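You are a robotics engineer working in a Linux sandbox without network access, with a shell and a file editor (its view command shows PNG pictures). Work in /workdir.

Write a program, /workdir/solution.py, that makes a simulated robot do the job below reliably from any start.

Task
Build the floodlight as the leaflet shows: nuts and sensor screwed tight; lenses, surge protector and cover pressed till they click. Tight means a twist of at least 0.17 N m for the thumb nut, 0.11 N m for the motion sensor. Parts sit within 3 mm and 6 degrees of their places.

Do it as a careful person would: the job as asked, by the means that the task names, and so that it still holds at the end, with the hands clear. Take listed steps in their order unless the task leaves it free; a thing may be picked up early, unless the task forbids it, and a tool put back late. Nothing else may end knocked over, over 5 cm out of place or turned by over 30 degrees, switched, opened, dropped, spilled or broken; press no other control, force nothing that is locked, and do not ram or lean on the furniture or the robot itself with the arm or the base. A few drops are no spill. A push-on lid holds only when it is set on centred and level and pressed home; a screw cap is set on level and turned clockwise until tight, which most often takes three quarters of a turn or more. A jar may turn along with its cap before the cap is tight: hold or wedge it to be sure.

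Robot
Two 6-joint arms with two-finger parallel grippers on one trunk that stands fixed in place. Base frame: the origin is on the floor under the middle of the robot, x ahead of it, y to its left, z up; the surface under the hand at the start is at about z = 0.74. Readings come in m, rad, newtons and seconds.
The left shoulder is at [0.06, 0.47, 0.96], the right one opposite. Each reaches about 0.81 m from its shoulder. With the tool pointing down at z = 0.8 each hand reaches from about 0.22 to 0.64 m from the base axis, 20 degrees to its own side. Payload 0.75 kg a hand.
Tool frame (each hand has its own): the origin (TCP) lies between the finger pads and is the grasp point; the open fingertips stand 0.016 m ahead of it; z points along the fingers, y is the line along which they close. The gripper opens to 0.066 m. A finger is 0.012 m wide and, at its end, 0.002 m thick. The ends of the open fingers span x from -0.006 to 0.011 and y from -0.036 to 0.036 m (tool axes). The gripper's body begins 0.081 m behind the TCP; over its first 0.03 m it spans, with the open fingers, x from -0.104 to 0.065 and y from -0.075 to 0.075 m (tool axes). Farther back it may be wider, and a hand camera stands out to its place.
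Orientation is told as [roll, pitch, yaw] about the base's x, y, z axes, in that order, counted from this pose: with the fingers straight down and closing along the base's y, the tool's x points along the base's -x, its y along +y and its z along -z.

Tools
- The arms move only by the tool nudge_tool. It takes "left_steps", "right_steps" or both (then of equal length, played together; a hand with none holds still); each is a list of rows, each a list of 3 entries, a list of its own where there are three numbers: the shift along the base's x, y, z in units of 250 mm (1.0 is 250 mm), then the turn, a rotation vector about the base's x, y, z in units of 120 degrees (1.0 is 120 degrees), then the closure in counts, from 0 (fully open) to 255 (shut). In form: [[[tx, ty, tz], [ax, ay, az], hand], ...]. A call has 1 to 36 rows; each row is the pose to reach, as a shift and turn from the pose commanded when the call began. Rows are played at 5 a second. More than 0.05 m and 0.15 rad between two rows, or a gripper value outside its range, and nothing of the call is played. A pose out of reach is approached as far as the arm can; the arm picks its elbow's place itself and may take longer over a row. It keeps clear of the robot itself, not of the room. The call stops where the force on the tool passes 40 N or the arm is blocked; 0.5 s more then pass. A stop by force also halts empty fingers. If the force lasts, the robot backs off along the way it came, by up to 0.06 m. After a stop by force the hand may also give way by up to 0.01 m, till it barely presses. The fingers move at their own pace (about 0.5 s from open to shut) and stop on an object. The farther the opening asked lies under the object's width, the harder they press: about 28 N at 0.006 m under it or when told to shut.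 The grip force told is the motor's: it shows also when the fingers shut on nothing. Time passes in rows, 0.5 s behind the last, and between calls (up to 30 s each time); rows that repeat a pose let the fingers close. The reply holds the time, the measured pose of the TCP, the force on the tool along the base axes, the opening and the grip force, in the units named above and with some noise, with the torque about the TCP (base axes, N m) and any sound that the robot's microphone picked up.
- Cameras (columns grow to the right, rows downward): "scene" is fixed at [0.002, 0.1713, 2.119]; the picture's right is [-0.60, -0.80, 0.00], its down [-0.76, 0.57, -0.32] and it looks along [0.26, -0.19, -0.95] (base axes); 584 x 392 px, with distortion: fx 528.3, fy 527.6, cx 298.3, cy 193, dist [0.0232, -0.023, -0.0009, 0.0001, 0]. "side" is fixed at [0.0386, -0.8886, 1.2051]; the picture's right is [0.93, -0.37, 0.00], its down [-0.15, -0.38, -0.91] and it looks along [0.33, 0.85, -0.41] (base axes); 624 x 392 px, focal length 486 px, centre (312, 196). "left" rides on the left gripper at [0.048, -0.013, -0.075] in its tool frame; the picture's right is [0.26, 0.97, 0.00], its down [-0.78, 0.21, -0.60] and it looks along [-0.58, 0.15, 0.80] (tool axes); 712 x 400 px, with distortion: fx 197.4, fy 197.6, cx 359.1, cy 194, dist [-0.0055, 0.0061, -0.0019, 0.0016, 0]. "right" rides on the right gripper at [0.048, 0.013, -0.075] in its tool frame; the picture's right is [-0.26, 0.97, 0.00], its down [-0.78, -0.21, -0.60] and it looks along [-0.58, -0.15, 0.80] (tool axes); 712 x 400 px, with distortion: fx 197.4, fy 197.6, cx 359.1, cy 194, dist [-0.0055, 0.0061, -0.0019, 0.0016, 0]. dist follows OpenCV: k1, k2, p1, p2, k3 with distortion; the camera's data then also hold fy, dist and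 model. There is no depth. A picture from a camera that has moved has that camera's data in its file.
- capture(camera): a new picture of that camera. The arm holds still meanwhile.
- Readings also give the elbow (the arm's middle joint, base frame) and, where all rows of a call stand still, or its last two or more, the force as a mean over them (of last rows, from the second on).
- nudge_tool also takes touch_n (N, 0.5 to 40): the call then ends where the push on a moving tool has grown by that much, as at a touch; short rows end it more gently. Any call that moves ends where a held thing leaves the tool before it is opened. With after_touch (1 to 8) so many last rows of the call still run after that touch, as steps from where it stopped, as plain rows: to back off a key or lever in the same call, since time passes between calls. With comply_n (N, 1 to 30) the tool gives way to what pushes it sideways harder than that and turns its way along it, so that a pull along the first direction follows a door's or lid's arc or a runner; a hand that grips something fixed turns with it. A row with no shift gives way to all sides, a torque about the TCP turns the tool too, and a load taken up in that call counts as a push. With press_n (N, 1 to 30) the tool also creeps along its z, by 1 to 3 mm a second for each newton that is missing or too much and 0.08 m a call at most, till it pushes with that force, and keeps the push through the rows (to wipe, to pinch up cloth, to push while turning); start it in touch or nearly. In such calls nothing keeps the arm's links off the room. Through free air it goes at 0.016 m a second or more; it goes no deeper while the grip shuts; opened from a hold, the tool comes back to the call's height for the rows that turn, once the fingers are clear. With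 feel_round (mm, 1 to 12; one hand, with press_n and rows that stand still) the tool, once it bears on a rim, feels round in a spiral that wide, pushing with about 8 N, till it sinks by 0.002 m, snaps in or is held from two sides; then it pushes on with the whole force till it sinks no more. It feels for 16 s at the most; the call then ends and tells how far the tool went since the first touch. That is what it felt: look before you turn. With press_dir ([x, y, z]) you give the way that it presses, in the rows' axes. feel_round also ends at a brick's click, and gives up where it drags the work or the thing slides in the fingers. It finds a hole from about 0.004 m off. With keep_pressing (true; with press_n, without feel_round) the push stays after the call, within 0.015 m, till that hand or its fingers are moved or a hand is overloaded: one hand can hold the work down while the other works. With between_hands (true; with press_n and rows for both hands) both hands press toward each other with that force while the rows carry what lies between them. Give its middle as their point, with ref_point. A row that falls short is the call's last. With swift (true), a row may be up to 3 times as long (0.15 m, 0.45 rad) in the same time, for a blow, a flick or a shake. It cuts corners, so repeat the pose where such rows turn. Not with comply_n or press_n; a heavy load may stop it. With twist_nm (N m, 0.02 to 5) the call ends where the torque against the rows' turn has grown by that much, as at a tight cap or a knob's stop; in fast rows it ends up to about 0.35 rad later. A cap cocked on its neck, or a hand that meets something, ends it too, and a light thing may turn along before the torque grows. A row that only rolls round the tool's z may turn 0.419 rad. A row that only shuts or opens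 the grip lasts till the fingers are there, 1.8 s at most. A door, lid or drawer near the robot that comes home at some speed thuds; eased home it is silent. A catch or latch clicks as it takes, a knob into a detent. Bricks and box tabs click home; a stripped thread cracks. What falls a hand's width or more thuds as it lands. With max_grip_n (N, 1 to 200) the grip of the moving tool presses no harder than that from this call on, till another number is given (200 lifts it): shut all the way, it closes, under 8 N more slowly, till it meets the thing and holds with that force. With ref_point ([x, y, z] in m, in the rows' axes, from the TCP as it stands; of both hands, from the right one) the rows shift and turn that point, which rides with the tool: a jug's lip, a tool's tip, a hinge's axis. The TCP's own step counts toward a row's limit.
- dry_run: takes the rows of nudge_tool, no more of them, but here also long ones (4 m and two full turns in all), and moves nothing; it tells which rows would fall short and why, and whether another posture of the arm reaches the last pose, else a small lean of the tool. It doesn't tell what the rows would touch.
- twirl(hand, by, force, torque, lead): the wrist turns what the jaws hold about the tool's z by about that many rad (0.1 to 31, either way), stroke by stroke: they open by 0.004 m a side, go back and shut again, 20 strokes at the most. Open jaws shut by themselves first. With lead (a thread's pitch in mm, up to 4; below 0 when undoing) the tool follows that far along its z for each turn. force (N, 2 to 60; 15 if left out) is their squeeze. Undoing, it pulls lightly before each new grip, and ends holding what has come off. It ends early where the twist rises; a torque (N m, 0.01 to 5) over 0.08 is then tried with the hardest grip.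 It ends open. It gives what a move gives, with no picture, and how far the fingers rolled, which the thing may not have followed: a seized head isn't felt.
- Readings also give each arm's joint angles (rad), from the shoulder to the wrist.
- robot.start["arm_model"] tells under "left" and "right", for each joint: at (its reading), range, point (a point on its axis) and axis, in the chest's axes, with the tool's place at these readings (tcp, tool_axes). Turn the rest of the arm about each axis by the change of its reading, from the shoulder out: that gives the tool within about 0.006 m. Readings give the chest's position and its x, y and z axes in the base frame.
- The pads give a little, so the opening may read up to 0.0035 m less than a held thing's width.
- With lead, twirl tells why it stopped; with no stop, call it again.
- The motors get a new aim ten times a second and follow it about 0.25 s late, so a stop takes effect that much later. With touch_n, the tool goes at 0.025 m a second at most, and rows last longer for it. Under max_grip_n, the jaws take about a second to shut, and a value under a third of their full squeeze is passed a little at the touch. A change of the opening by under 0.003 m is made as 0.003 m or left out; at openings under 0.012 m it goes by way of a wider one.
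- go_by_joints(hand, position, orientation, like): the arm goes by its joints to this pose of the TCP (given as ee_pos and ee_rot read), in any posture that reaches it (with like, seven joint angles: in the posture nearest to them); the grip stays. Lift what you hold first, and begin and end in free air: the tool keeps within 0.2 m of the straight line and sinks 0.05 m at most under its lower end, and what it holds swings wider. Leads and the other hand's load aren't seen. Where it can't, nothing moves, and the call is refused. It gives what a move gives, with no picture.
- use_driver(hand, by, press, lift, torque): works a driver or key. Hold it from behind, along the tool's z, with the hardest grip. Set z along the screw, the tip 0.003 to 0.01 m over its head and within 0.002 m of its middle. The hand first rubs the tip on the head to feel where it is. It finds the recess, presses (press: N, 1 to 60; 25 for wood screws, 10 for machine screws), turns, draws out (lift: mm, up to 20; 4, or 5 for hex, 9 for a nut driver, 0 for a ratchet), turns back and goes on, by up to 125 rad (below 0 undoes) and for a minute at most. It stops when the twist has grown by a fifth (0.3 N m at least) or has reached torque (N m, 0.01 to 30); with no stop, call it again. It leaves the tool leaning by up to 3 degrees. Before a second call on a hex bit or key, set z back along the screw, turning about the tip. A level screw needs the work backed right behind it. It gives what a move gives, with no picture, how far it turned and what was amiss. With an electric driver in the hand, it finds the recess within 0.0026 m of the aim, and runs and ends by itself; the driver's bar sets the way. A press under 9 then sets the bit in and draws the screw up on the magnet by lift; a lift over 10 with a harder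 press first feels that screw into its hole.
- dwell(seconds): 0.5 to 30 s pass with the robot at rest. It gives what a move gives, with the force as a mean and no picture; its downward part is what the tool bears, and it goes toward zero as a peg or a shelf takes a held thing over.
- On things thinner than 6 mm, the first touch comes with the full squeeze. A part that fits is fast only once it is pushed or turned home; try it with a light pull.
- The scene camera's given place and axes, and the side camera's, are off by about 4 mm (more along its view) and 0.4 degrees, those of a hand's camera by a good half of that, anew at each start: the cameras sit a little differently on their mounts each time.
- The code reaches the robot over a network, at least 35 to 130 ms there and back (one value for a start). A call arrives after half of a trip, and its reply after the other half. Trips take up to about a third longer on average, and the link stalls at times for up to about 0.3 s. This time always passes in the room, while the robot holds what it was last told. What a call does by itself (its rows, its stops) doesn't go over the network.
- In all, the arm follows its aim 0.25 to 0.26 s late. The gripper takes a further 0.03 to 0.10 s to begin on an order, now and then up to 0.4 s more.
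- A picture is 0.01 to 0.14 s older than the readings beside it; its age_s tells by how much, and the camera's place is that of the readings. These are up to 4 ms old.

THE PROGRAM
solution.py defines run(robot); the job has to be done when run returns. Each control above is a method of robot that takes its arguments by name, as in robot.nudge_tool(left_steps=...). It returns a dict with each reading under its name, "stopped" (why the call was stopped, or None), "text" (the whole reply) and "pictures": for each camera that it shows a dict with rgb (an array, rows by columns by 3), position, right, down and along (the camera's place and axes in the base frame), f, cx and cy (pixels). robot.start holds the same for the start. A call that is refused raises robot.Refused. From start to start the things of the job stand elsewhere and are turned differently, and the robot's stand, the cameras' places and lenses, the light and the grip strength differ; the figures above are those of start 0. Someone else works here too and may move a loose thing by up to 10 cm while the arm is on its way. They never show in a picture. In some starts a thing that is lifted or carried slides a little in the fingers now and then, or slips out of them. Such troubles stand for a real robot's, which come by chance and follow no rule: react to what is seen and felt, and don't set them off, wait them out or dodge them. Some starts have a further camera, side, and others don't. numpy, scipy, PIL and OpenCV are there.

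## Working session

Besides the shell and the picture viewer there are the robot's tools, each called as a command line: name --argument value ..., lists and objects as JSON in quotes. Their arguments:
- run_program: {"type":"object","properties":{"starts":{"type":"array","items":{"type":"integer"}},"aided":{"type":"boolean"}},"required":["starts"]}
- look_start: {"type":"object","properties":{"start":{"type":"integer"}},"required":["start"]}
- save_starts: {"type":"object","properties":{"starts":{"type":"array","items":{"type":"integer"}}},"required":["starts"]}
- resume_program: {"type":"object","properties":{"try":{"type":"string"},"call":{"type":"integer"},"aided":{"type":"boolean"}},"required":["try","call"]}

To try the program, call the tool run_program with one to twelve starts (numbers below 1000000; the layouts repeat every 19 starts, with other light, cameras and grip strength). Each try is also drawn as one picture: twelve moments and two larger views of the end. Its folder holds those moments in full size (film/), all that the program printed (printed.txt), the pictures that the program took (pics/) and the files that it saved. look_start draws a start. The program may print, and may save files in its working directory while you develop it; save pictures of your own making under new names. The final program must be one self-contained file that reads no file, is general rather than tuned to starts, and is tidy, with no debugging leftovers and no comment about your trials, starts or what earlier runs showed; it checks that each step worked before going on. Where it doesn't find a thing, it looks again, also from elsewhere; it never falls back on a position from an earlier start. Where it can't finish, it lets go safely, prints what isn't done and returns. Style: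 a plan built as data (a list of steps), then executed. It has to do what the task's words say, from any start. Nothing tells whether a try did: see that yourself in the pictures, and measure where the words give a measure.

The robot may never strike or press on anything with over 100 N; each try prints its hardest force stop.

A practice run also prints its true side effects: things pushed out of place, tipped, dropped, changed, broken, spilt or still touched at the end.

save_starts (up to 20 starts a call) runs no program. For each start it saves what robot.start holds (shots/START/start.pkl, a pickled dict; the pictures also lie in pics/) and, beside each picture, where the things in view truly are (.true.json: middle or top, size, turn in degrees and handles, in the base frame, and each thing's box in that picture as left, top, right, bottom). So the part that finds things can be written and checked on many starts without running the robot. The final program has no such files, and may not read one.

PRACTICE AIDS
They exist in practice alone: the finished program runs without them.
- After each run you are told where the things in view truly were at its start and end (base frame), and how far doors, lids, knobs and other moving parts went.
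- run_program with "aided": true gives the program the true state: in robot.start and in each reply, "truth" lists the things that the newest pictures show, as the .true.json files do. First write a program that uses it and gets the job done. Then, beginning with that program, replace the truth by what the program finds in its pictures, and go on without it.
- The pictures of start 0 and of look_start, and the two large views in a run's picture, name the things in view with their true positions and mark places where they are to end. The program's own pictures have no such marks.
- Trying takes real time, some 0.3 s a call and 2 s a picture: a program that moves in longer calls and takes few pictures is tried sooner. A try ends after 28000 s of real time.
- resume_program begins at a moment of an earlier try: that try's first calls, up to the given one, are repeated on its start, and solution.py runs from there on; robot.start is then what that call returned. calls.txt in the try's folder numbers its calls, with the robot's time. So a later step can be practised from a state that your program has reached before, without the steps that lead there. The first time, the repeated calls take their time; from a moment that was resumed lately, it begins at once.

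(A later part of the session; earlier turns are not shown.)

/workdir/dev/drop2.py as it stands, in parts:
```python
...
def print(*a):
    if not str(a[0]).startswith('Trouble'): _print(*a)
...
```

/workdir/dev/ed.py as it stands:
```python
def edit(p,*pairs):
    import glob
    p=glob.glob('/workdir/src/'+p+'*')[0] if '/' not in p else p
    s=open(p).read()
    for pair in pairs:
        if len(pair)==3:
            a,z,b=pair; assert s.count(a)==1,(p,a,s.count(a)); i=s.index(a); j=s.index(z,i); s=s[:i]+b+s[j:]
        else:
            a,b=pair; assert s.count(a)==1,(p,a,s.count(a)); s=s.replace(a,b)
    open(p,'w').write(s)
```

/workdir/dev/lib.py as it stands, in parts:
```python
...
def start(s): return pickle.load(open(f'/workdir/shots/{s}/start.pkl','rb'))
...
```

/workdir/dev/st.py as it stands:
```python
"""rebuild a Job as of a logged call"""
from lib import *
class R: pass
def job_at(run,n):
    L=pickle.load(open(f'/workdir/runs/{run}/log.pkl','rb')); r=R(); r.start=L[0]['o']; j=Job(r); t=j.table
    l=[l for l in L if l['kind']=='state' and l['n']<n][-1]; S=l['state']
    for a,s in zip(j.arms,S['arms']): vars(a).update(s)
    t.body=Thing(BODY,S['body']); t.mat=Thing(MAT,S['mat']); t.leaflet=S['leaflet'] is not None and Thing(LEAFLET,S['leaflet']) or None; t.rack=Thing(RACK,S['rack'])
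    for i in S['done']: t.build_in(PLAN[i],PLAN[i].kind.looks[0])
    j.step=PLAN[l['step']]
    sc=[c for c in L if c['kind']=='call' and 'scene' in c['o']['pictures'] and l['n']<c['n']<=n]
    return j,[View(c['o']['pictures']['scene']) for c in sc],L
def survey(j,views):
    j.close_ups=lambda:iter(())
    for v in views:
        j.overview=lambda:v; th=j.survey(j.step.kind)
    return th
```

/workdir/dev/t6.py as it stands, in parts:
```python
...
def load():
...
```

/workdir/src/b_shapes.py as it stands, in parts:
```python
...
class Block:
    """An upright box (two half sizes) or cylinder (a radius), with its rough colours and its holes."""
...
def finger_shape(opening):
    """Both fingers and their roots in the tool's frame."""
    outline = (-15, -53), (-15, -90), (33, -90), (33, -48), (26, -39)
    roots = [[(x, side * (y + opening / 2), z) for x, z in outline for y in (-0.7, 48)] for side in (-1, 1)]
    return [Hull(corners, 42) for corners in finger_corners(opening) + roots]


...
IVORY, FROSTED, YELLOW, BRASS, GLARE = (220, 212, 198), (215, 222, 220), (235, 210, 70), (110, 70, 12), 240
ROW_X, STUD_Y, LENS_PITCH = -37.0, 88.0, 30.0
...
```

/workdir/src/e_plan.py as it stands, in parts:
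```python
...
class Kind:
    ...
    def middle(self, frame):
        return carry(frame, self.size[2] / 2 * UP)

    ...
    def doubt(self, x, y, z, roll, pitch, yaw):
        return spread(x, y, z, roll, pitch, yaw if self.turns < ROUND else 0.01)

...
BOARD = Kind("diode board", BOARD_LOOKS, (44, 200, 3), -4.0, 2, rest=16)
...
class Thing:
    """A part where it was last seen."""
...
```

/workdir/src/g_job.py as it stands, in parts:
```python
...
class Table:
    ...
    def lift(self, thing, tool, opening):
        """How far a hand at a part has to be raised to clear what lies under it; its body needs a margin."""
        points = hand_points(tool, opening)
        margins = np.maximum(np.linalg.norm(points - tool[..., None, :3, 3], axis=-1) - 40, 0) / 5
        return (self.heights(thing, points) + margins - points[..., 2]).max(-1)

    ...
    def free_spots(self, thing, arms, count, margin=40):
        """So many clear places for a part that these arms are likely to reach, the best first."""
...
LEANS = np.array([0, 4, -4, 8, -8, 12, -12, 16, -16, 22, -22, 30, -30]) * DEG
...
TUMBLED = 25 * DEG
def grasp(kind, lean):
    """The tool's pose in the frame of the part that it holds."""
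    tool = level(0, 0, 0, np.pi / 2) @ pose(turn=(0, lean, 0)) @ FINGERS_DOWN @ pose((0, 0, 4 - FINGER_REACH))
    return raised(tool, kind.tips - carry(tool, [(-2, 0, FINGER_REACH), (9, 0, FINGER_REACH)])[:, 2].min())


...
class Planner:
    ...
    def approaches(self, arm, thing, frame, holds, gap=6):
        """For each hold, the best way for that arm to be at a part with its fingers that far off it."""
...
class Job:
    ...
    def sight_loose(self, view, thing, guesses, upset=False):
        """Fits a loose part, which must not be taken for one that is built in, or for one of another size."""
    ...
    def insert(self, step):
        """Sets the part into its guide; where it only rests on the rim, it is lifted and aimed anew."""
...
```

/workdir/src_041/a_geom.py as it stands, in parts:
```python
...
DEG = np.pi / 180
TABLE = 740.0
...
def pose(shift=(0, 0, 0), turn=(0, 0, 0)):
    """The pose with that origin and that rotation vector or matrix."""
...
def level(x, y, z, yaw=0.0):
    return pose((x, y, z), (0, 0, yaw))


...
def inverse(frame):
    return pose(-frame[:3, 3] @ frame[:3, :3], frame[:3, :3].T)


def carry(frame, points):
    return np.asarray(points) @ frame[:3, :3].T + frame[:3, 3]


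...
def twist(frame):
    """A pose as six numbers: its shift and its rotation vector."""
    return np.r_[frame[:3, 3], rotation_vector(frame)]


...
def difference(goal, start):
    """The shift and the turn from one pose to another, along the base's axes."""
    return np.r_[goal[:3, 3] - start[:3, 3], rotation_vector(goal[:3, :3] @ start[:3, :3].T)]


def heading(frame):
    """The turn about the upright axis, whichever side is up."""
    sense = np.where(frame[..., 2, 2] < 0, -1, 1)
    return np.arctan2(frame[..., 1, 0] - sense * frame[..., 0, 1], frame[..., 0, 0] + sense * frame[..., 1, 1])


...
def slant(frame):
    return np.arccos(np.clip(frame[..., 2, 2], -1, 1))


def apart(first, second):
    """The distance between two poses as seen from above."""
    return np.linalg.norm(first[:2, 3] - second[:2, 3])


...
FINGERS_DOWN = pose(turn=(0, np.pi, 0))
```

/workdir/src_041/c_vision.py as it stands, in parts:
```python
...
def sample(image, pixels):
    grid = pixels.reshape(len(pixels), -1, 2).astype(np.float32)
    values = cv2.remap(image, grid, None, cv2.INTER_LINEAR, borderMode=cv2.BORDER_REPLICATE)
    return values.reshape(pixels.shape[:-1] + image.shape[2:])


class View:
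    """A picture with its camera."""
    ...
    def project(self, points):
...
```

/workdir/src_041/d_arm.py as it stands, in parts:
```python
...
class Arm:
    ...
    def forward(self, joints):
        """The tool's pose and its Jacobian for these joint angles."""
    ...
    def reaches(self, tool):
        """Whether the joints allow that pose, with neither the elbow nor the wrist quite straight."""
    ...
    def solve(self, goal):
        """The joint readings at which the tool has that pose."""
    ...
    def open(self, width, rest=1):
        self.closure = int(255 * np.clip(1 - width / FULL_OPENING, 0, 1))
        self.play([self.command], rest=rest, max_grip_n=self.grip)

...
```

```bash
cd /workdir && sed -n 1,96p src/d_arm.py; cat src/c_vision.py
```

```text
# --------------------------------------------------------------------------------------------- arm

JOINTS = [0, 1, 3, 4, 5, 6]
STIFFNESS = np.array([43e3, 265e3, 227e3, 78e3, 37e3, 10.4e3])      # N mm for each radian
ERROR_SIZES = np.r_[np.array([1.5, 0.4, 0.4, 3.5, 3.5, 3.5]) * DEG,  # the joints' zeros
                    8, 8, 2.5,                                       # the arm's place
                    2.5, 2.5, 2.5, np.full(3, 0.3 * DEG)]            # the camera's mount
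ROLL_RANGE, WRIST_STRAIN = 155 * DEG, 2.6 * DEG
LIGHT_GRIP, FIRM_GRIP = 9, 200
WRIST_LENGTH, WRIST_REACH, ARM_LENGTH = 200.0, 590.0, 606.0


class Arm:
    """One arm with its camera. Poses are true ones, as far as the calibration knows them."""

    def __init__(self, robot, name):
        self.robot, self.name = robot, name
        model, chest = robot.start["arm_model"][name], np.array(robot.start["chest position"])
        self.zero = np.array(model["at"])[JOINTS]
        self.axes = unit(np.array(model["axis"])[JOINTS])
        self.pivots = (np.array(model["point"])[JOINTS] + chest) * 1000
        self.zero_tool = pose((model["tcp"] + chest) * 1000, rotation_vector(np.array(model["tool_axes"]).T))
        self.mount = inverse(self.zero_tool) @ View(robot.start["pictures"][name]).pose
        self.errors, self.covariance = np.zeros(len(ERROR_SIZES)), np.diag(ERROR_SIZES ** 2)
        self.joints = self.zero     # as they are read
        self.aim = self.zero        # as they are meant to be
        self.command = self.zero    # as they are told to be: ahead of the aim by sag, friction and load
        self.load = np.zeros(6)
        self.opening, self.closure, self.grip = FULL_OPENING, 0, FIRM_GRIP
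        self.clicked = False
        self.read(robot.start)

    # kinematics

    def forward(self, joints):
        """The tool's pose and its Jacobian for these joint angles."""
        frame, axes, pivots = np.eye(4), [], []
        for axis, pivot, angle in zip(self.axes, self.pivots, joints - self.zero):
            axes.append(frame[:3, :3] @ axis)
            pivots.append(carry(frame, pivot))
            turn = cv2.Rodrigues(axis * angle)[0]
            frame = frame @ pose(pivot - turn @ pivot, turn)
        tool = frame @ self.zero_tool
        return tool, np.c_[np.cross(axes, tool[:3, 3] - pivots), axes].T

    def tool_at(self, joints, errors):
        return pose(errors[6:9]) @ self.forward(joints + errors[:6])[0]

    def camera_at(self, errors):
        return self.tool_at(self.joints, errors) @ self.mount @ untwist(errors[9:])

    @property
    def tool(self):
        return self.tool_at(self.joints, self.errors)

    def stretch(self, tool):
        """The way from the shoulder to the wrist."""
        return tool[..., :3, 3] - WRIST_LENGTH * tool[..., :3, 2] - self.pivots[1] - self.errors[6:9]

    def roll(self, tool):
        """How far the hand is turned from its middle position, anticlockwise as seen from above."""
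        way = self.stretch(tool)
        return wrapped(heading(tool @ FINGERS_DOWN) - np.arctan2(way[..., 1], way[..., 0]))

    def reaches(self, tool):
        """Whether the joints allow that pose, with neither the elbow nor the wrist quite straight."""
        way, fingers, lean = self.stretch(tool), tool[..., :3, 2], slant(tool @ FINGERS_DOWN)
        length = np.linalg.norm(way, axis=-1)
        forearm = np.arcsin(way[..., 2] / length) - np.arccos(np.minimum(length / ARM_LENGTH, 1))
        bend = forearm - np.arctan2(fingers[..., 2], (fingers * unit(way * (1, 1, 0))).sum(-1))
        return ((170 < length) & (length < WRIST_REACH + 5) & (16 * DEG < bend) & (bend < 115 * DEG)
                & (lean < 58 * DEG) & (np.abs(self.roll(tool)) + np.maximum(lean - 20 * DEG, 0) < ROLL_RANGE))

    def within_reach(self, tool):
        """That pose, leaned towards the shoulder as far as the wrist needs it."""
        for _ in range(120):
            way = self.stretch(tool)
            if np.linalg.norm(way) < WRIST_REACH:
                break
            tool = pose(tool[:3, 3], cv2.Rodrigues(unit(np.cross(way, UP)) * DEG / 2)[0] @ tool[:3, :3])
        return tool

    def solve(self, goal):
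        """The joint readings at which the tool has that pose."""
        joints = self.zero.copy()
        (x, y, _), (start_x, start_y, _) = self.stretch(goal), self.stretch(self.zero_tool)
        joints[0] += self.axes[0, 2] * wrapped(np.arctan2(y, x) - np.arctan2(start_y, start_x))
        joints[5] += self.axes[5, 2] * (self.roll(goal) - self.roll(self.zero_tool))
        for _ in range(50):
            tool, jacobian = self.forward(joints)
            miss = difference(pose(-self.errors[6:9]) @ goal, tool)
            if np.abs(miss).max() < 1e-5:
                return joints - self.errors[:6]
            step = np.linalg.lstsq(jacobian, miss, rcond=None)[0]
            joints += step / max(1, 3 * np.abs(step).max())
        raise Trouble(f"the {self.name} arm doesn't reach {goal[:3, 3].round()}")
# ------------------------------------------------------------------------------------------ vision

CHANNELS = np.array([[1 / 3, 1 / 3, 1 / 3], [1.2, -1.2, 0], [0.6, 0.6, -1.2]])


@dataclass
class Edges:
    """Samples on the visible edges of a shape."""
    points: np.ndarray      # in the shape's frame
    pixels: np.ndarray
    normals: np.ndarray     # across the edge, in the picture
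    contrast: np.ndarray    # the change of the channels that is expected along the normal
    slopes: np.ndarray      # pixels along the normal for each part of the shape's twist


@dataclass
class Fit:
    """Where a shape was found, how surely, and which share of its edges the picture bears out."""
    pose: np.ndarray
    covariance: np.ndarray
    score: float
    shape: list
    edges: float = 0.0      # how many samples of them are in view

    @property
    def evidence(self):
        """Unlike the score, this grows with the edges that are explained."""
        return max(self.score - 0.45, 0) * self.edges


def sample(image, pixels):
    grid = pixels.reshape(len(pixels), -1, 2).astype(np.float32)
    values = cv2.remap(image, grid, None, cv2.INTER_LINEAR, borderMode=cv2.BORDER_REPLICATE)
    return values.reshape(pixels.shape[:-1] + image.shape[2:])


class View:
    """A picture with its camera."""

    def __init__(self, picture):
        axes = np.array([picture["right"], picture["down"], picture["along"]]).T
        self.pose = pose(np.array(picture["position"]) * 1000, rotation_vector(axes))
        self.focal = np.array([picture["f"], picture.get("fy", picture["f"])])
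        self.centre = np.array([picture["cx"], picture["cy"]])
        self.distortion = picture.get("dist", np.zeros(5))
        self.rgb = np.asarray(picture["rgb"], np.float32)
        self.channels = (self.rgb @ CHANNELS.T).astype(np.float32)
        self.foreground = []

    def project(self, points):
        local = carry(inverse(self.pose), points)
        depth = np.maximum(local[..., 2], 1e-3)
        x, y = np.clip(local[..., 0] / depth, -3, 3), np.clip(local[..., 1] / depth, -3, 3)
        (k1, k2, p1, p2, k3), r = self.distortion, x * x + y * y
        gain = 1 + r * (k1 + r * (k2 + r * k3))
        return self.centre + self.focal * np.stack([x * gain + 2 * p1 * x * y + p2 * (r + 2 * x * x),
                                                    y * gain + 2 * p2 * x * y + p1 * (r + 2 * y * y)], -1)

    def shows(self, pixels):
        return ((pixels > 4) & (pixels < np.array(self.rgb.shape[1::-1]) - 5)).all(-1)

    def edges(self, shape, frame, scene):
        """The edges that the shape should show at that pose among the other things."""
        eye = carry(inverse(frame), self.pose[:3, 3])
        step = 4 * np.linalg.norm(eye) / self.focal[0]
        points, tangents = map(np.vstack, zip(*[c for solid in shape for c in solid.curves(eye, step)]))
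        seen = self.shows(self.project(carry(frame, points)))
        points, tangents = points[seen], tangents[seen]
        across = unit(np.cross(points - eye, tangents))
        pixels = self.project(carry(frame, points))
        motion = np.stack([self.project(carry(frame, points + d)) - pixels for d in np.eye(3) / 20], -1) * 20
        normals = unit(np.einsum("nij,nj->ni", motion, tangents))[:, ::-1] * (1, -1)
        normals *= np.sign(np.einsum("ni,nij,nj->n", normals, motion, across))[:, None]
        slopes = np.einsum("ni,nij->nj", normals, motion)
        rays = np.vstack([unit(points - eye) + side * across for side in (3e-4, -3e-4)]) @ frame[:3, :3].T
        depth, colour = cast([(shape, frame), *scene, *self.foreground], self.pose[:3, 3], rays)
        contrast = (colour[:len(points)] - colour[len(points):]) @ CHANNELS.T
        keep = depth.reshape(2, -1).min(0) > np.linalg.norm(points - eye, axis=1) - 1.2
        keep &= np.linalg.norm(contrast, axis=1) > 12
        return Edges(points[keep], pixels[keep], normals[keep], contrast[keep],
                     np.c_[slopes, np.cross(points, slopes)][keep])

    def measure(self, edges, reach):
        """How far along its normal each edge really lies, and how strong it is."""
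        steps = np.arange(-reach - 1.5, reach + 1.6, 0.5)
        normals = edges.normals[:, None, None]
        pixels = (edges.pixels[:, None, None] + normals * steps[:, None, None]
                  + normals[..., ::-1] * (1, -1) * np.array([[-1.5], [-0.5], [0.5], [1.5]]))
        profile = np.einsum("nsc,nc->ns", sample(self.channels, pixels).mean(2), unit(edges.contrast))
        rise = (profile[:, 4:] + profile[:, 3:-1] - profile[:, 1:-3] - profile[:, :-4]) / 3
        before, here, after, steps = rise[:, :-2], rise[:, 1:-1], rise[:, 2:], steps[3:-3]
        peaks = np.where((here >= before) & (here > after), np.maximum(here, 0), 0)
        offsets = steps + 0.25 * np.clip((before - after) / np.minimum(before - 2 * here + after, -1e-6), -1, 1)
        best = np.arange(len(peaks)), (peaks * np.exp(-(steps / reach) ** 2)).argmax(1)
        return offsets[best], peaks[best]

    def search(self, edges, frame, covariance, blur):
        """The twist, drawn from that covariance, under which the edges suit the picture best."""
        random = np.random.default_rng(0)
        chosen = random.permutation(len(edges.points))[:250]
        points, wanted = edges.points[chosen], unit(edges.contrast[chosen])
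        wanted = np.c_[wanted * edges.normals[chosen, :1], wanted * edges.normals[chosen, 1:]]
        weights = np.minimum(np.linalg.norm(edges.contrast[chosen], axis=1), 120)
        mean = np.zeros(6)
        for sigma in np.geomspace(blur, 1.0, int(3 + blur)):
            smooth = cv2.GaussianBlur(self.channels, (0, 0), sigma) * (sigma / 8)
            twists = random.multivariate_normal(mean, covariance, 600)
            moved = points @ Rotation.from_rotvec(-twists[:, 3:]).as_matrix() + twists[:, None, :3]
            pixels = self.project(carry(frame, moved))
            rise = np.concatenate([sample(cv2.Sobel(smooth, -1, *d), pixels) for d in ((1, 0), (0, 1))], -1)
            best = twists[np.argsort(np.tanh((rise * wanted).sum(2) / 14) @ weights)[-40:]]
            mean, covariance = best.mean(0), 1.3 * np.cov(best.T)
        return mean

    def fit(self, shape, frame, covariance, scene=()):
        """Finds a shape near the expected pose; the covariance is that of a twist in its own frame."""
        edges = self.edges(shape, frame, scene)
        if len(edges.points) < 8:
            return Fit(frame, covariance, 0.0, shape)
        doubt = np.sqrt(np.einsum("ni,ij,nj->n", edges.slopes, covariance, edges.slopes).mean())
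        change = self.search(edges, frame, covariance, min(0.7 * doubt, 7)) if doubt > 2 else np.zeros(6)
        prior = np.linalg.inv(covariance)
        for reach in (4, 3, 2, 2):
            edges = self.edges(shape, frame @ untwist(change), scene)
            if len(edges.points) < 8:
                return Fit(frame, covariance, 0.0, shape)
            offsets, strength = self.measure(edges, reach)
            misses = offsets
            for _ in range(6):
                weights = 1.5 * strength ** 2 / (strength ** 2 + 100) / (1 + (4 * misses / reach) ** 2)
                information = prior + edges.slopes.T @ (edges.slopes * weights[:, None])
                step = np.linalg.solve(information, edges.slopes.T @ (weights * offsets) - prior @ change)
                misses = offsets - edges.slopes @ step
            change = change + step
        borne_out = np.clip(strength / 6 - 0.3, 0, 1) * np.clip(2 - 1.5 * np.abs(misses), 0, 1)
        score, amount = np.average(borne_out, 0, np.minimum(np.linalg.norm(edges.contrast, axis=1) / 80, 1), True)
        return Fit(frame @ untwist(change), np.linalg.inv(information), score, shape, amount)

    def find(self, looks, guesses, scene=(), convincing=0.75):
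        """Tries guesses, each a pose and a covariance, till one convinces; a later one has to be clearly better."""
        best = None
        for frame, covariance in guesses:
            fit = max((self.fit(shape, frame, covariance, scene) for shape in looks), key=lambda fit: fit.score)
            if best is None or fit.score > best.score + 0.1:
                best = fit
            if best.score > convincing:
                break
        return best
```

```bash
cd /workdir/dev && cat > t9.py <<'EOF'
from st import *
for run,n in [('042_start152',49),('042_start145',49),('041_start135',50)]:
    j,views,L=job_at(run,n); th=survey(j,views); B=j.table.body.pose
    print(run,n,(twist(inverse(B)@th.pose)*[1,1,1,57,57,57]).round(1),'spots',[(s[:2,3].round().tolist(),round(heading(s)/DEG)) for s in j.table.free_spots(th,j.arms,4)])
    for sh in (-80,-60,-30,0,30,60,80):
        h=pose((0,sh,0))@grasp(BOARD,0)
        print('  ',sh,carry(inverse(B)@th.pose,[(22,sh,0),(-22,sh,0)]).round(1).tolist(),'lift %.1f'%j.table.lift(th,th.pose@h,56),[round(float(min(w.cost for w in j.planner.approaches(a,th,th.pose,[pose((0,sh,0))@grasp(BOARD,l) for l in LEANS[:9]]))),1) for a in j.arms])
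# row lengths between random usable postures
a=j.arms[1]; rng=np.random.default_rng(0); Q=[]
while len(Q)<120:
    t=level(rng.uniform(250,560),rng.uniform(-450,50),790,rng.uniform(-3,3))@pose(turn=(0,rng.uniform(-1,1),0))@FINGERS_DOWN
    if a.reaches(t):
        try: Q.append(a.solve(t))
        except Trouble: pass
print('joint range',np.min(Q,0),np.max(Q,0), L[0]['o']['arm_model']['right']['range'])
park=a.solve(level(300,-600,TABLE+270,-.4)@FINGERS_DOWN); W=[]
for q in Q:
    s,m,e=(a.forward(x)[0] for x in (park,(park+q)/2,q)); ang=np.linalg.norm(difference(m,s)[3:])+np.linalg.norm(difference(e,m)[3:])
    T=[a.forward(x)[0] for x in np.linspace(park,q,9)]; ang2=8*max(np.linalg.norm(difference(*p)[3:]) for p in zip(T,T[1:])); w=[]
    for g in (ang,ang2):
        c=int(max(apart(s,e)/45,g/.125))+1; T=[a.forward(x)[0] for x in np.linspace(park,q,c+1)]; w.append(max(np.linalg.norm(difference(*p)[3:]) for p in zip(T,T[1:])))
    W.append(w)
print(np.sort(W,0)[-6:].round(3).tolist())
EOF
python3 t9.py
```

```text
042_start152 49 [-0.9 24.4 26.   0.  -8.6  0.2] spots [([240.0, 132.0], 0), ([240.0, 168.0], 0), ([240.0, -204.0], 0), ([312.0, -204.0], 90)]
   -80 [[21.1, -55.5, 29.3], [-22.4, -55.7, 22.7]] lift 15.6 [108.7, inf]
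   -60 [[21.0, -35.5, 29.3], [-22.4, -35.7, 22.7]] lift 15.6 [inf, inf]
   -30 [[20.9, -5.5, 29.3], [-22.6, -5.7, 22.7]] lift 15.6 [inf, inf]
   0 [[20.8, 24.5, 29.3], [-22.7, 24.3, 22.7]] lift 15.6 [inf, inf]
   30 [[20.7, 54.5, 29.3], [-22.8, 54.3, 22.7]] lift 15.6 [inf, inf]
   60 [[20.6, 84.5, 29.3], [-22.9, 84.3, 22.7]] lift 24.2 [inf, inf]
   80 [[20.5, 104.5, 29.3], [-23.0, 104.3, 22.7]] lift 15.6 [inf, inf]
042_start145 49 [-6.6  7.2 28.5  0.  15.7 -0.1] spots [([240.0, -96.0], 0), ([516.0, 144.0], 0), ([516.0, 180.0], 0), ([540.0, 120.0], 0)]
   -80 [[14.5, -72.8, 22.5], [-27.9, -72.7, 34.4]] lift 6.8 [inf, 97.9]
   -60 [[14.5, -52.8, 22.5], [-27.8, -52.7, 34.4]] lift 6.8 [141.6, 97.9]
   -30 [[14.5, -22.8, 22.5], [-27.8, -22.7, 34.4]] lift 6.8 [142.1, 98.1]
   0 [[14.6, 7.2, 22.5], [-27.8, 7.3, 34.4]] lift 6.8 [109.1, 98.4]
   30 [[14.6, 37.2, 22.5], [-27.7, 37.3, 34.4]] lift 11.5 [146.5, 103.3]
   60 [[14.7, 67.2, 22.5], [-27.7, 67.3, 34.4]] lift 11.5 [146.0, 102.9]
   80 [[14.7, 87.2, 22.5], [-27.7, 87.3, 34.4]] lift 16.4 [inf, 102.6]
041_start135 50 [-3.1 33.6 30.   1.3 14.4 -0. ] spots [([276.0, -300.0], 0), ([552.0, 60.0], 0), ([252.0, 288.0], 0), ([312.0, -228.0], 90)]
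   -80 [[17.9, -46.3, 22.8], [-24.7, -46.4, 33.7]] lift 6.6 [9.7, inf]
   -60 [[18.0, -26.3, 23.2], [-24.6, -26.4, 34.2]] lift 6.1 [97.6, inf]
   -30 [[18.1, 3.7, 23.9], [-24.5, 3.6, 34.9]] lift 11.0 [103.9, inf]
   0 [[18.2, 33.7, 24.6], [-24.4, 33.6, 35.5]] lift 9.4 [111.8, inf]
   30 [[18.3, 63.7, 25.2], [-24.3, 63.6, 36.2]] lift 8.1 [107.1, inf]
   60 [[18.4, 93.7, 25.9], [-24.2, 93.6, 36.9]] lift 7.4 [91.8, inf]
   80 [[18.5, 113.7, 26.4], [-24.1, 113.6, 37.3]] lift 8.1 [96.0, inf]
joint range [-0.33  0.04  0.72 -1.03  0.32 -2.57] [1.49 1.22 2.68 1.23 1.92 2.7 ] [[-3.05433, 3.05433], [-1.81514, 1.22173], [0.0, 0.0], [0.03491, 3.10669], [-3.05433, 3.05433], [-1.8326, 2.19911], [-3.05433, 3.05433]]
[[0.147, 0.125], [0.148, 0.125], [0.149, 0.125], [0.153, 0.125], [0.155, 0.125], [0.155, 0.125]]
```

```bash
cd /workdir && python3 dev/pic.py 042_start145 36 51 53 55 w=2
```

```text
(no output)
```

View /workdir/v/a.png

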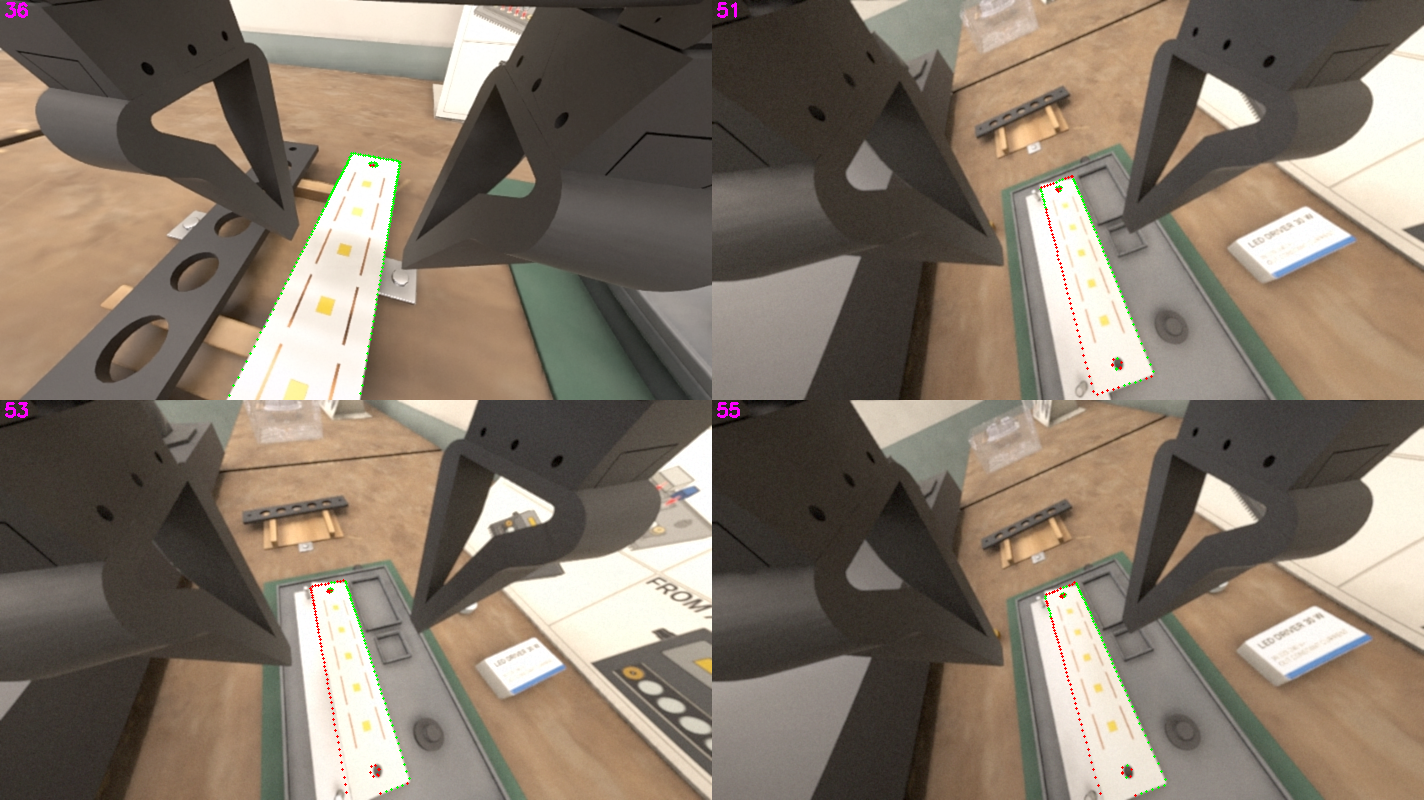

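```bash
cd /workdir/dev && cat > t10.py <<'EOF'
from lib import *
ims=[]
for run,n in [('042_start145',36),('042_start152',36),('042_start142',36)]:
    L=pickle.load(open(f'/workdir/runs/{run}/log.pkl','rb'))
    f=[l for l in L if l['kind']=='fit' and l['n']==n][-1]; c=[l for l in L if l['kind']=='call' and l['n']==n][0]
    v=View(c['o']['pictures'][c['kw']['camera']]); v.pose=f['cam']
    ys,xs=np.arange(-105,105,1/6),np.arange(-25,25,1/6); P=np.stack(np.broadcast_arrays(xs[:,None],ys[None],3.0),-1)
    im=sample(v.rgb,v.project(carry(f['pose'],P))); y=im[...,0]-im[...,2]
    def runs(p,t):
        m=p>(p.max()+np.percentile(p,10))/2; d=np.flatnonzero(np.diff(m.astype(int))); return t[d].round(1)
    print('led y',runs(y[140:160].mean(0)[100:-100],ys[100:-100]),'x',runs(y[90:210,620:640].mean(1),xs[90:210]),im[150,630])
    b=255-im[...,2]; print('trace x',runs(b[30:100,600:660].mean(1),xs[30:100]),runs(b[200:270,600:660].mean(1),xs[200:270]),'y',runs(b[45:80].max(0)[200:-200],ys[200:-200]),im[30+b[30:100,630].argmax(),630])
    ims.append(im.astype(np.uint8)[:,:,::-1])
cv2.imwrite('/workdir/v/a.png',np.vstack(ims))
EOF
python3 t10.py; cat ../src/f_chart.py
```

```text
led y [-66.5 -57.2 -33.7 -26.7  -3.5   3.5  27.8  32.5  57.5  63.2] x [-3.7  3.2] [231.56 185.94  54.  ]
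trace x [-13.  -11.5] [11.3 12.7] y [-65.2 -64.3 -64.  -63.8 -52.3 -48.5 -42.2 -18.2 -12.2  11.3  19.3  21.3  22.   22.2  22.3  22.7  23.   23.2  23.8  25.   26.2  26.3  26.7  27.   30.3  33.8  54.2  54.3  60.7  60.8  61.7  63.8] [170.39 126.68  96.93]
led y [-63.7 -56.8 -33.3 -26.5  -3.    3.5  27.2  33.5  57.2  63.8] x [-3.5  3.2] [197.62 162.44  43.68]
trace x [-13.  -11.5] [11.2 12.7] y [-66.5 -65.5 -65.3 -41.8 -18.2 -11.8  12.   20.3  21.7  23.2  23.3  23.7  23.8  24.8  25.8  26.   26.2  27.2  28.2  28.3  28.5  30.2  30.3  39.5  39.8  40.   40.5  53.3  55.   57.2  57.3  59.3  60.
  60.2  60.3  63.3  63.8  69.2  69.5  69.7  70.3] [136.01 106.4   79.79]
led y [-68.8 -57.2 -33.7 -26.7  -3.2   3.5  26.8  33.3  57.7  63.3] x [-3.7  3.2] [203.65 165.71  45.27]
trace x [-13.  -11.5] [11.3 12.7] y [-66.5 -64.  -63.8 -62.  -34.3 -18.  -12.   12.2  18.2  31.   32.2  33.7  34.3  36.3  37.   37.5  37.8  38.   39.7  40.   40.2  40.7  50.2  51.3  51.5  51.7  55.8  57.   57.2  57.3  58.8  59.   61.8
  62.2  62.3  62.8  63.2  63.3  64.3  66.2  68.7  69. ] [127.8   94.12  68.72]
# ------------------------------------------------------------------------------------------ search

CELL = 2.0


def grid_points(centre, half):
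    """A level grid at about the height of the parts' tops."""
    xs, ys = (middle + CELL * np.arange(-int(way / CELL), int(way / CELL) + 1) for middle, way in zip(centre, half))
    return np.stack(np.broadcast_arrays(xs[:, None], ys, TABLE + 16), -1)


def blurred(image, width):
    return cv2.GaussianBlur(image.astype(np.float32), (0, 0), width / CELL)


def warmth(rgb):
    return np.log(rgb[..., 0] / rgb[..., 2])


def marks(rgb):
    """How much greyer, brighter and yellower than the wood each colour is, from 0 to 1."""
    warmer = warmth(rgb) - warmth(WOOD)
    return np.clip(np.dstack([-5 * warmer - 0.6, rgb.mean(2) / 90 - 1.25, 4 * warmer - 0.6]), 0, 1).astype(np.float32)


class Chart:
    """A picture laid flat on the table and evened out by the colour of its wood."""

    def __init__(self, view, centre=(470, 0), half=(290, 600)):
        self.view, self.centre, self.points = view, centre, grid_points(centre, half)
        pixels = view.project(self.points)
        rgb = sample(view.rgb, pixels) + 1
        tint = np.log(rgb[..., :2] / rgb[..., 1:])
        brown = view.shows(pixels) & (warmth(rgb) > 0.16) & ((0 < tint) & (tint < 0.5)).all(-1)
        usual = np.median(tint[brown], 0) if brown.any() else 0
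        wood = blurred(brown & (np.abs(tint - usual) < 0.1).all(-1), 3) > 0.8
        weights = np.dstack([wood] * 3) + 1e-5
        self.rgb = rgb * WOOD * blurred(weights, 40) / blurred(rgb * weights, 40)
        self.rgb[~np.pad(view.shows(pixels)[6:-6, 6:-6], 6)] = WOOD
        self.blank(view.foreground)

    def render(self, scene, points):
        eye = self.view.pose[:3, 3]
        depth, colour = cast(scene, eye, unit(points - eye).reshape(-1, 3))
        return depth.reshape(points.shape[:2]), colour.reshape(points.shape)

    def blank(self, scene):
        """Paints out what is already known."""
        self.rgb[blurred(np.isfinite(self.render(scene, self.points)[0]), 3) > 0.1] = WOOD

    def blank_mat(self):
        self.rgb[blurred(self.rgb[..., 1] > 1.1 * self.rgb[..., ::2].max(2), 3) > 0.12] = WOOD

    def blank_unchanged(self, earlier):
        change = np.linalg.norm(blurred(np.log((self.rgb + 30) / (earlier.rgb + 30)), 1.5) @ CHANNELS.T, axis=-1)
        self.rgb[blurred(change > np.maximum(0.08, 0.3 * cv2.dilate(change, np.ones((7, 7)))), 3) < 0.55] = WOOD

    def match(self, kind):
        """The score and the level pose with which a large thing suits the chart best; its holes count most."""
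        found, picture, height = [], cv2.pyrDown(marks(self.rgb)), TABLE + kind.rest
        for yaw in np.linspace(0, 2 * np.pi / kind.turns, (24 + kind.size[1] // 5) // kind.turns, endpoint=False):
            frame = level(*self.centre, height, yaw)
            half = np.round((np.abs(frame[:2, :2]) @ kind.size[:2] / 2 + 14) / (2 * CELL)) * 2 * CELL
            template = marks(self.render([(kind.looks[0], frame)], grid_points(self.centre, half)[::2, ::2])[1])
            nearness = blurred(template.max(2), 4)
            window = np.float32((nearness > 0.06) + 6 * (nearness > 0.45) * (template.max(2) == 0))
            template = blurred(template, 1)
            common = sum(cv2.filter2D(picture[..., n], -1, template[..., n]) for n in range(3))
            scores = 2 * common / (cv2.filter2D((picture ** 2).sum(2), -1, window) + (template ** 2).sum())
            x, y, _ = self.points[::2, ::2].reshape(-1, 3)[scores.argmax()]
            found.append((scores.max(), level(x, y, height, yaw)))
        return max(found, key=lambda match: match[0])

    def spots(self):
        """The places of all small things that stand out, each with its traits."""
        odd = marks(self.rgb).max(2)
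        scores = blurred(odd, 7) - blurred(odd, 16)
        peaks = (scores == cv2.dilate(scores, np.ones((17, 17)))) & (scores > 0.27)
        return [(point, self.traits(point)) for point in self.points[peaks]]

    def traits(self, point):
        """A spot's middle against its rim, its coldest tint, its darkest shade, its width and its squareness."""
        offsets = (self.points - point) @ (1, 1j, 0)
        rgb, offsets = self.rgb[np.abs(offsets) < 22], offsets[np.abs(offsets) < 22]
        light, radius = rgb.mean(1), np.abs(offsets)
        rim = np.median(light[(radius > 6) & (radius < 10)])
        bright = np.clip(2 * (light - WOOD.mean()) / max(rim - WOOD.mean(), 20) - 0.5, 1e-6, 1) * (radius < 18)
        offsets = offsets - np.average(offsets, weights=bright)
        return np.array([light[radius < 4.5].min() / rim, np.percentile(warmth(rgb[radius < 18]), 5),
                         np.percentile(light, 4), 2 * CELL * np.sqrt(bright.sum() / np.pi),
                         abs(bright @ offsets ** 4) / (bright @ np.abs(offsets) ** 4)])

    def leaflet(self):
        """The pose of the leaflet's foot, with x pointing away from the robot."""
        bright = self.rgb.mean(2) > 150
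        labels = cv2.connectedComponents(bright.astype(np.uint8))[1]
        sheet = bright & (labels == np.bincount(labels[bright], minlength=1).argmax())
        columns = np.flatnonzero(sheet.any(0))
        if len(columns) * CELL < 280:
            return None
        foot = self.points[sheet.argmax(0)[columns], columns]
        slope = np.median(foot[40:, 0] - foot[:-40, 0]) / (40 * CELL)
        offsets = foot[:, 0] - slope * foot[:, 1]
        return level(*foot[np.abs(offsets - np.median(offsets)) < 5, :2].mean(0), TABLE, -np.arctan(slope))
```

View /workdir/v/a.png

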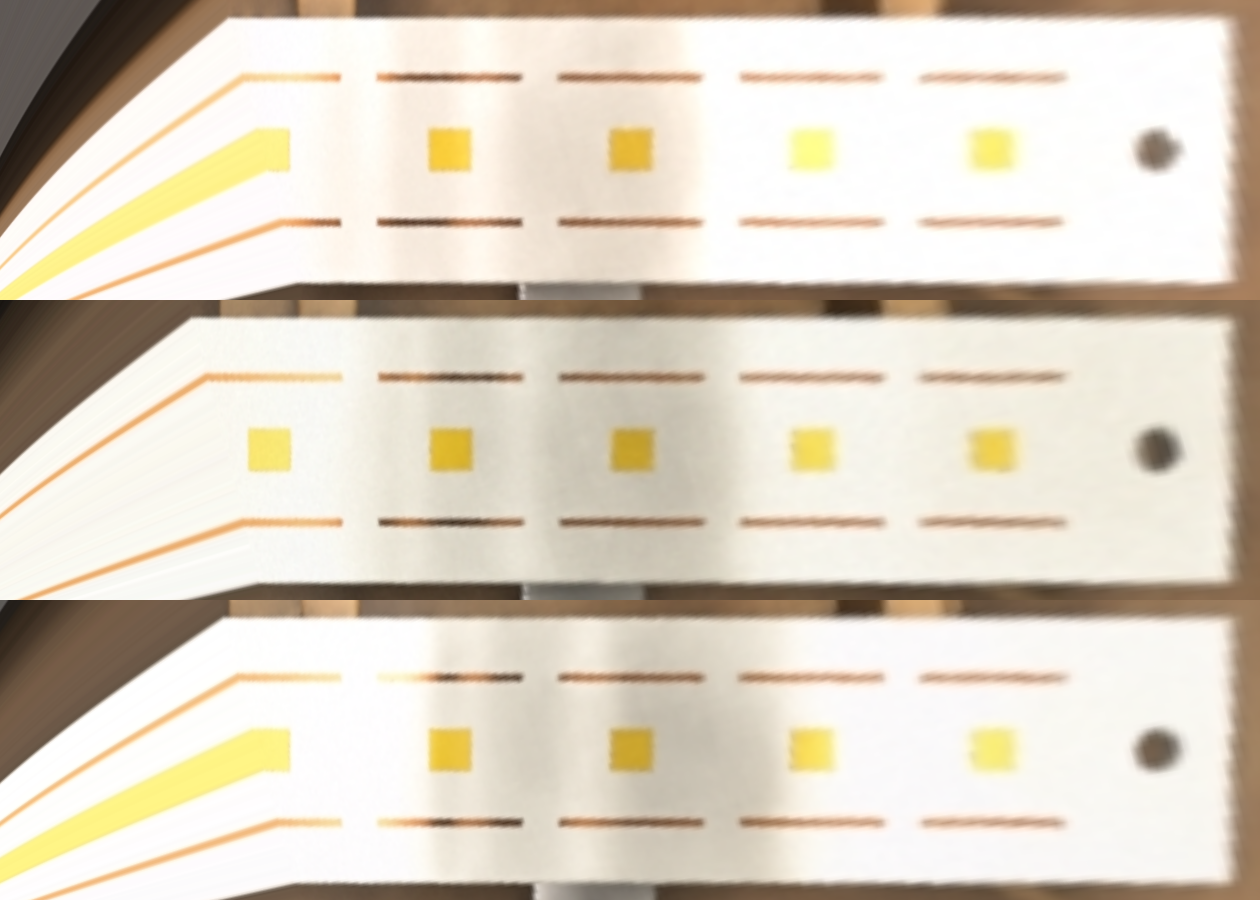

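```bash
cd /workdir/dev && python3 - <<'EOF'
import sys; sys.path.insert(0,'/workdir/dev')
from ed import edit
edit('b',('''BOARD_LOOKS = [[Block((0, 0), (22.1, 100.1), (0, 3), 240, 170, [((0, y), 3.3) for y in (-STUD_Y, STUD_Y)])]]
''','''BOARD_PRINT = [Block((x, n * LENS_PITCH), (0.8, 12) if x else (3.5, 3.5), (3, 3.1), COPPER if x else YELLOW)
               for x in (-12, 0, 12) for n in range(-2, 3)]
BOARD_LOOKS = [[Block((0, 0), (22.1, 100.1), (0, 3), 240, 170, [((0, y), 3.3) for y in (-STUD_Y, STUD_Y)]), *details]
               for details in ([], BOARD_PRINT)]
'''),
("WOOD = np.array([130.0, 98.0, 72.0])","WOOD, COPPER = np.array([130.0, 98.0, 72.0]), (190, 140, 110)"))
edit('d',('''            start, middle, end = (self.forward(joints)[0] for joints in (first, (first + second) / 2, second))
''','''            for share in np''','''            start, *middle, end = (self.forward(joints)[0] for joints in np.linspace(first, second, 9))
            angle = 8 * max(np.linalg.norm(difference(*pair)[3:]) for pair in zip([start, *middle], [*middle, end]))
            count = int(max(np.linalg.norm(end[:3, 3] - start[:3, 3]) / step, angle / turn)) + 1
'''))
EOF
cat > t11.py <<'EOF'
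"""visit fits of dropped boards, plain against marked"""
from st import *
for d in sorted(glob.glob('/workdir/runs/04[12]_*')+glob.glob('/workdir/runs/030_*'))[int(sys.argv[1])::2]:
    run=d.split('/')[-1]; j,_,L=job_at(run,33); seen=0; tr=[]
    for l in L:
        if l['kind']=='call': c=l; tr=l['o'].get('truth',tr)
        if l['kind']=='fit' and l['shape'].startswith('board') and 'visit' in l['why'] and l['n']>45 and seen<3:
            t=[t for t in tr if t['name']=='diode board']
            if not t: continue
            seen+=1; v=View(c['o']['pictures'][c['kw']['camera']]); v.pose=l['cam']; v.foreground=[(finger_shape(l['opening']),l['tool'])]; j.table.body.pose=l['body']; out=[]
            frame=l['frame']; flat=level(*frame[:3,3],heading(frame)) if slant(frame)<TUMBLED else frame
            exact,askew=BOARD.doubt(9,9,3.9,.3,.3,6),BOARD.doubt(10,10,6,7,7,6); G=[(flat,exact),(frame,askew)][::-1 if 5*DEG<slant(frame)<TUMBLED else 1]+[(flat,2*askew)]
            for looks in (BOARD_LOOKS[:1],BOARD_LOOKS):
                BOARD.looks=looks
                try: f=j.sight_loose(v,Thing(BOARD,frame),G,True); out.append('%.2f/%d tilt %2.0f dz %4.1f'%(f.score,len(f.shape)>1,slant(f.pose)/DEG,BOARD.middle(f.pose)[2]-1000*t[0]['centre'][2]))
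                except Trouble: out.append('lost')
            print(run,l['n'],'true',t[0]['tilt'],'guess %.0f'%(slant(frame)/DEG),'|',' | '.join(out),flush=True)
EOF
(python3 t11.py 0 > /tmp/a0.txt 2>&1 &  python3 t11.py 1 > /tmp/a1.txt 2>&1; wait); sort /tmp/a0.txt /tmp/a1.txt
```

```text
030_start72 46 true 11 guess 0 | 0.98/0 tilt 11 dz  0.6 | 0.99/1 tilt 11 dz  0.5
030_start73 46 true 0 guess 0 | 0.96/0 tilt  0 dz  1.6 | 0.98/1 tilt  0 dz  1.5
030_start74 46 true 18 guess 0 | 0.87/0 tilt 16 dz -0.4 | 0.90/1 tilt 18 dz  0.5
030_start75 51 true 22 guess 0 | 0.91/0 tilt  0 dz  0.5 | 1.00/1 tilt 23 dz  0.5
030_start75 53 true 22 guess 0 | 0.99/0 tilt 21 dz  0.4 | 0.99/1 tilt 22 dz  0.4
030_start75 55 true 22 guess 0 | 0.88/0 tilt  0 dz  3.0 | 0.99/1 tilt 18 dz -0.4
030_start76 47 true 16 guess 0 | 0.99/0 tilt 15 dz  0.5 | 1.00/1 tilt 16 dz  0.7
030_start77 46 true 0 guess 0 | 0.99/0 tilt  0 dz  0.3 | 1.00/1 tilt  0 dz  0.3
030_start78 46 true 0 guess 0 | 0.98/0 tilt  0 dz  0.6 | 0.99/1 tilt  0 dz  0.8
030_start79 46 true 0 guess 0 | 0.99/0 tilt  0 dz  0.3 | 1.00/1 tilt  0 dz  0.1
041_start130 107 true 0 guess 0 | 0.99/0 tilt  0 dz  1.4 | 0.99/1 tilt  0 dz  1.5
041_start130 54 true 0 guess 0 | 0.99/0 tilt  0 dz  1.3 | 1.00/1 tilt  0 dz  1.3
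041_start130 84 true 0 guess 0 | 0.99/0 tilt  0 dz  1.3 | 1.00/1 tilt  0 dz  1.4
041_start131 107 true 11 guess 9 | 0.98/0 tilt 10 dz  1.4 | 0.99/1 tilt 10 dz  1.6
041_start131 51 true 10 guess 11 | 0.94/0 tilt  9 dz  1.1 | 0.98/1 tilt 10 dz  1.2
041_start131 86 true 11 guess 11 | 0.94/0 tilt 10 dz  1.4 | 0.98/1 tilt 10 dz  1.3
041_start132 54 true 7 guess 14 | 0.99/0 tilt  6 dz  0.5 | 1.00/1 tilt  6 dz  0.7
041_start132 56 true 7 guess 6 | 0.99/0 tilt  6 dz  0.0 | 1.00/1 tilt  6 dz  0.3
041_start133 54 true 10 guess 11 | 0.98/0 tilt 10 dz  0.7 | 0.99/1 tilt 11 dz  0.6
041_start134 51 true 15 guess 12 | 0.99/0 tilt 13 dz -1.7 | 1.00/1 tilt 14 dz -0.7
041_start134 53 true 15 guess 13 | 0.99/0 tilt 14 dz -1.7 | 1.00/1 tilt 15 dz -0.9
041_start135 110 true 10 guess 6 | 0.79/0 tilt 10 dz -0.1 | 0.91/1 tilt 11 dz  0.1
041_start135 52 true 10 guess 15 | 0.92/0 tilt 11 dz  0.6 | 0.97/1 tilt 11 dz  0.5
041_start135 75 true 10 guess 14 | 0.93/0 tilt 10 dz  0.2 | 0.97/1 tilt 11 dz  0.4
041_start136 51 true 0 guess 0 | 0.98/0 tilt  0 dz -0.2 | 0.99/1 tilt  0 dz -0.2
041_start137 51 true 26 guess 21 | 0.99/0 tilt 24 dz  0.3 | 0.99/1 tilt 26 dz  0.8
041_start138 52 true 0 guess 0 | 0.99/0 tilt  0 dz  0.2 | 1.00/1 tilt  0 dz  0.3
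041_start139 56 true 0 guess 0 | 0.99/0 tilt  0 dz  1.5 | 0.99/1 tilt  0 dz  1.1
041_start140 52 true 41 guess 20 | 0.98/0 tilt 41 dz -0.6 | 0.99/1 tilt 42 dz -0.2
041_start140 57 true 41 guess 20 | 0.95/0 tilt 39 dz  3.6 | 0.99/1 tilt 42 dz  0.0
041_start140 59 true 41 guess 39 | 0.86/0 tilt 39 dz  4.9 | 0.93/1 tilt 40 dz  0.5
041_start143 54 true 4 guess 0 | 0.95/0 tilt  8 dz  2.0 | 0.99/1 tilt  0 dz -0.5
042_start141 57 true 17 guess 14 | 0.81/0 tilt  0 dz -1.0 | 0.81/1 tilt 17 dz -0.3
042_start141 59 true 17 guess 0 | 0.71/0 tilt 22 dz  6.9 | 0.86/1 tilt 19 dz  2.1
042_start141 61 true 17 guess 22 | 0.87/0 tilt 22 dz 25.7 | 0.84/1 tilt 19 dz  1.0
042_start142 53 true 12 guess 13 | 0.97/0 tilt 11 dz  0.4 | 0.99/1 tilt 11 dz  0.5
042_start144 51 true 17 guess 15 | 0.99/0 tilt 16 dz  2.0 | 0.99/1 tilt 15 dz  1.9
042_start144 53 true 17 guess 16 | 1.00/0 tilt 16 dz  1.7 | 1.00/1 tilt 16 dz  1.3
042_start145 51 true 17 guess 16 | 0.82/0 tilt  0 dz -2.5 | 0.81/1 tilt 17 dz  0.4
042_start145 53 true 17 guess 0 | 0.70/0 tilt 17 dz  1.2 | 0.86/1 tilt 16 dz  0.4
042_start145 55 true 17 guess 16 | 0.81/0 tilt  0 dz -0.7 | 0.83/1 tilt 17 dz  0.2
042_start146 51 true 0 guess 0 | 0.99/0 tilt  0 dz  1.3 | 1.00/1 tilt  0 dz  1.2
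042_start147 51 true 0 guess 0 | 1.00/0 tilt  0 dz  1.3 | 1.00/1 tilt  0 dz  1.1
042_start147 72 true 0 guess 0 | 1.00/0 tilt  0 dz  1.2 | 1.00/1 tilt  0 dz  1.2
042_start148 51 true 15 guess 6 | 0.87/0 tilt 21 dz 52.4 | 0.84/1 tilt 16 dz -0.0
042_start148 53 true 15 guess 24 | 0.69/0 tilt 31 dz 66.4 | 0.69/0 tilt 31 dz 66.4
042_start148 55 true 15 guess 31 | 0.69/0 tilt 31 dz 63.6 | 0.62/1 tilt 42 dz 24.0
042_start149 53 true 0 guess 5 | 0.97/0 tilt  0 dz  0.4 | 0.99/1 tilt  0 dz  0.7
042_start150 51 true 19 guess 17 | 0.72/0 tilt 19 dz  0.5 | 0.87/1 tilt 20 dz  0.2
042_start151 51 true 0 guess 16 | 0.97/0 tilt  0 dz  1.5 | 0.98/1 tilt  0 dz  1.5
042_start151 53 true 0 guess 0 | 0.97/0 tilt  0 dz  1.1 | 0.98/1 tilt  0 dz  1.0
042_start181 51 true 15 guess 9 | 0.63/0 tilt 15 dz -10.9 | 0.74/1 tilt 15 dz -8.2
```

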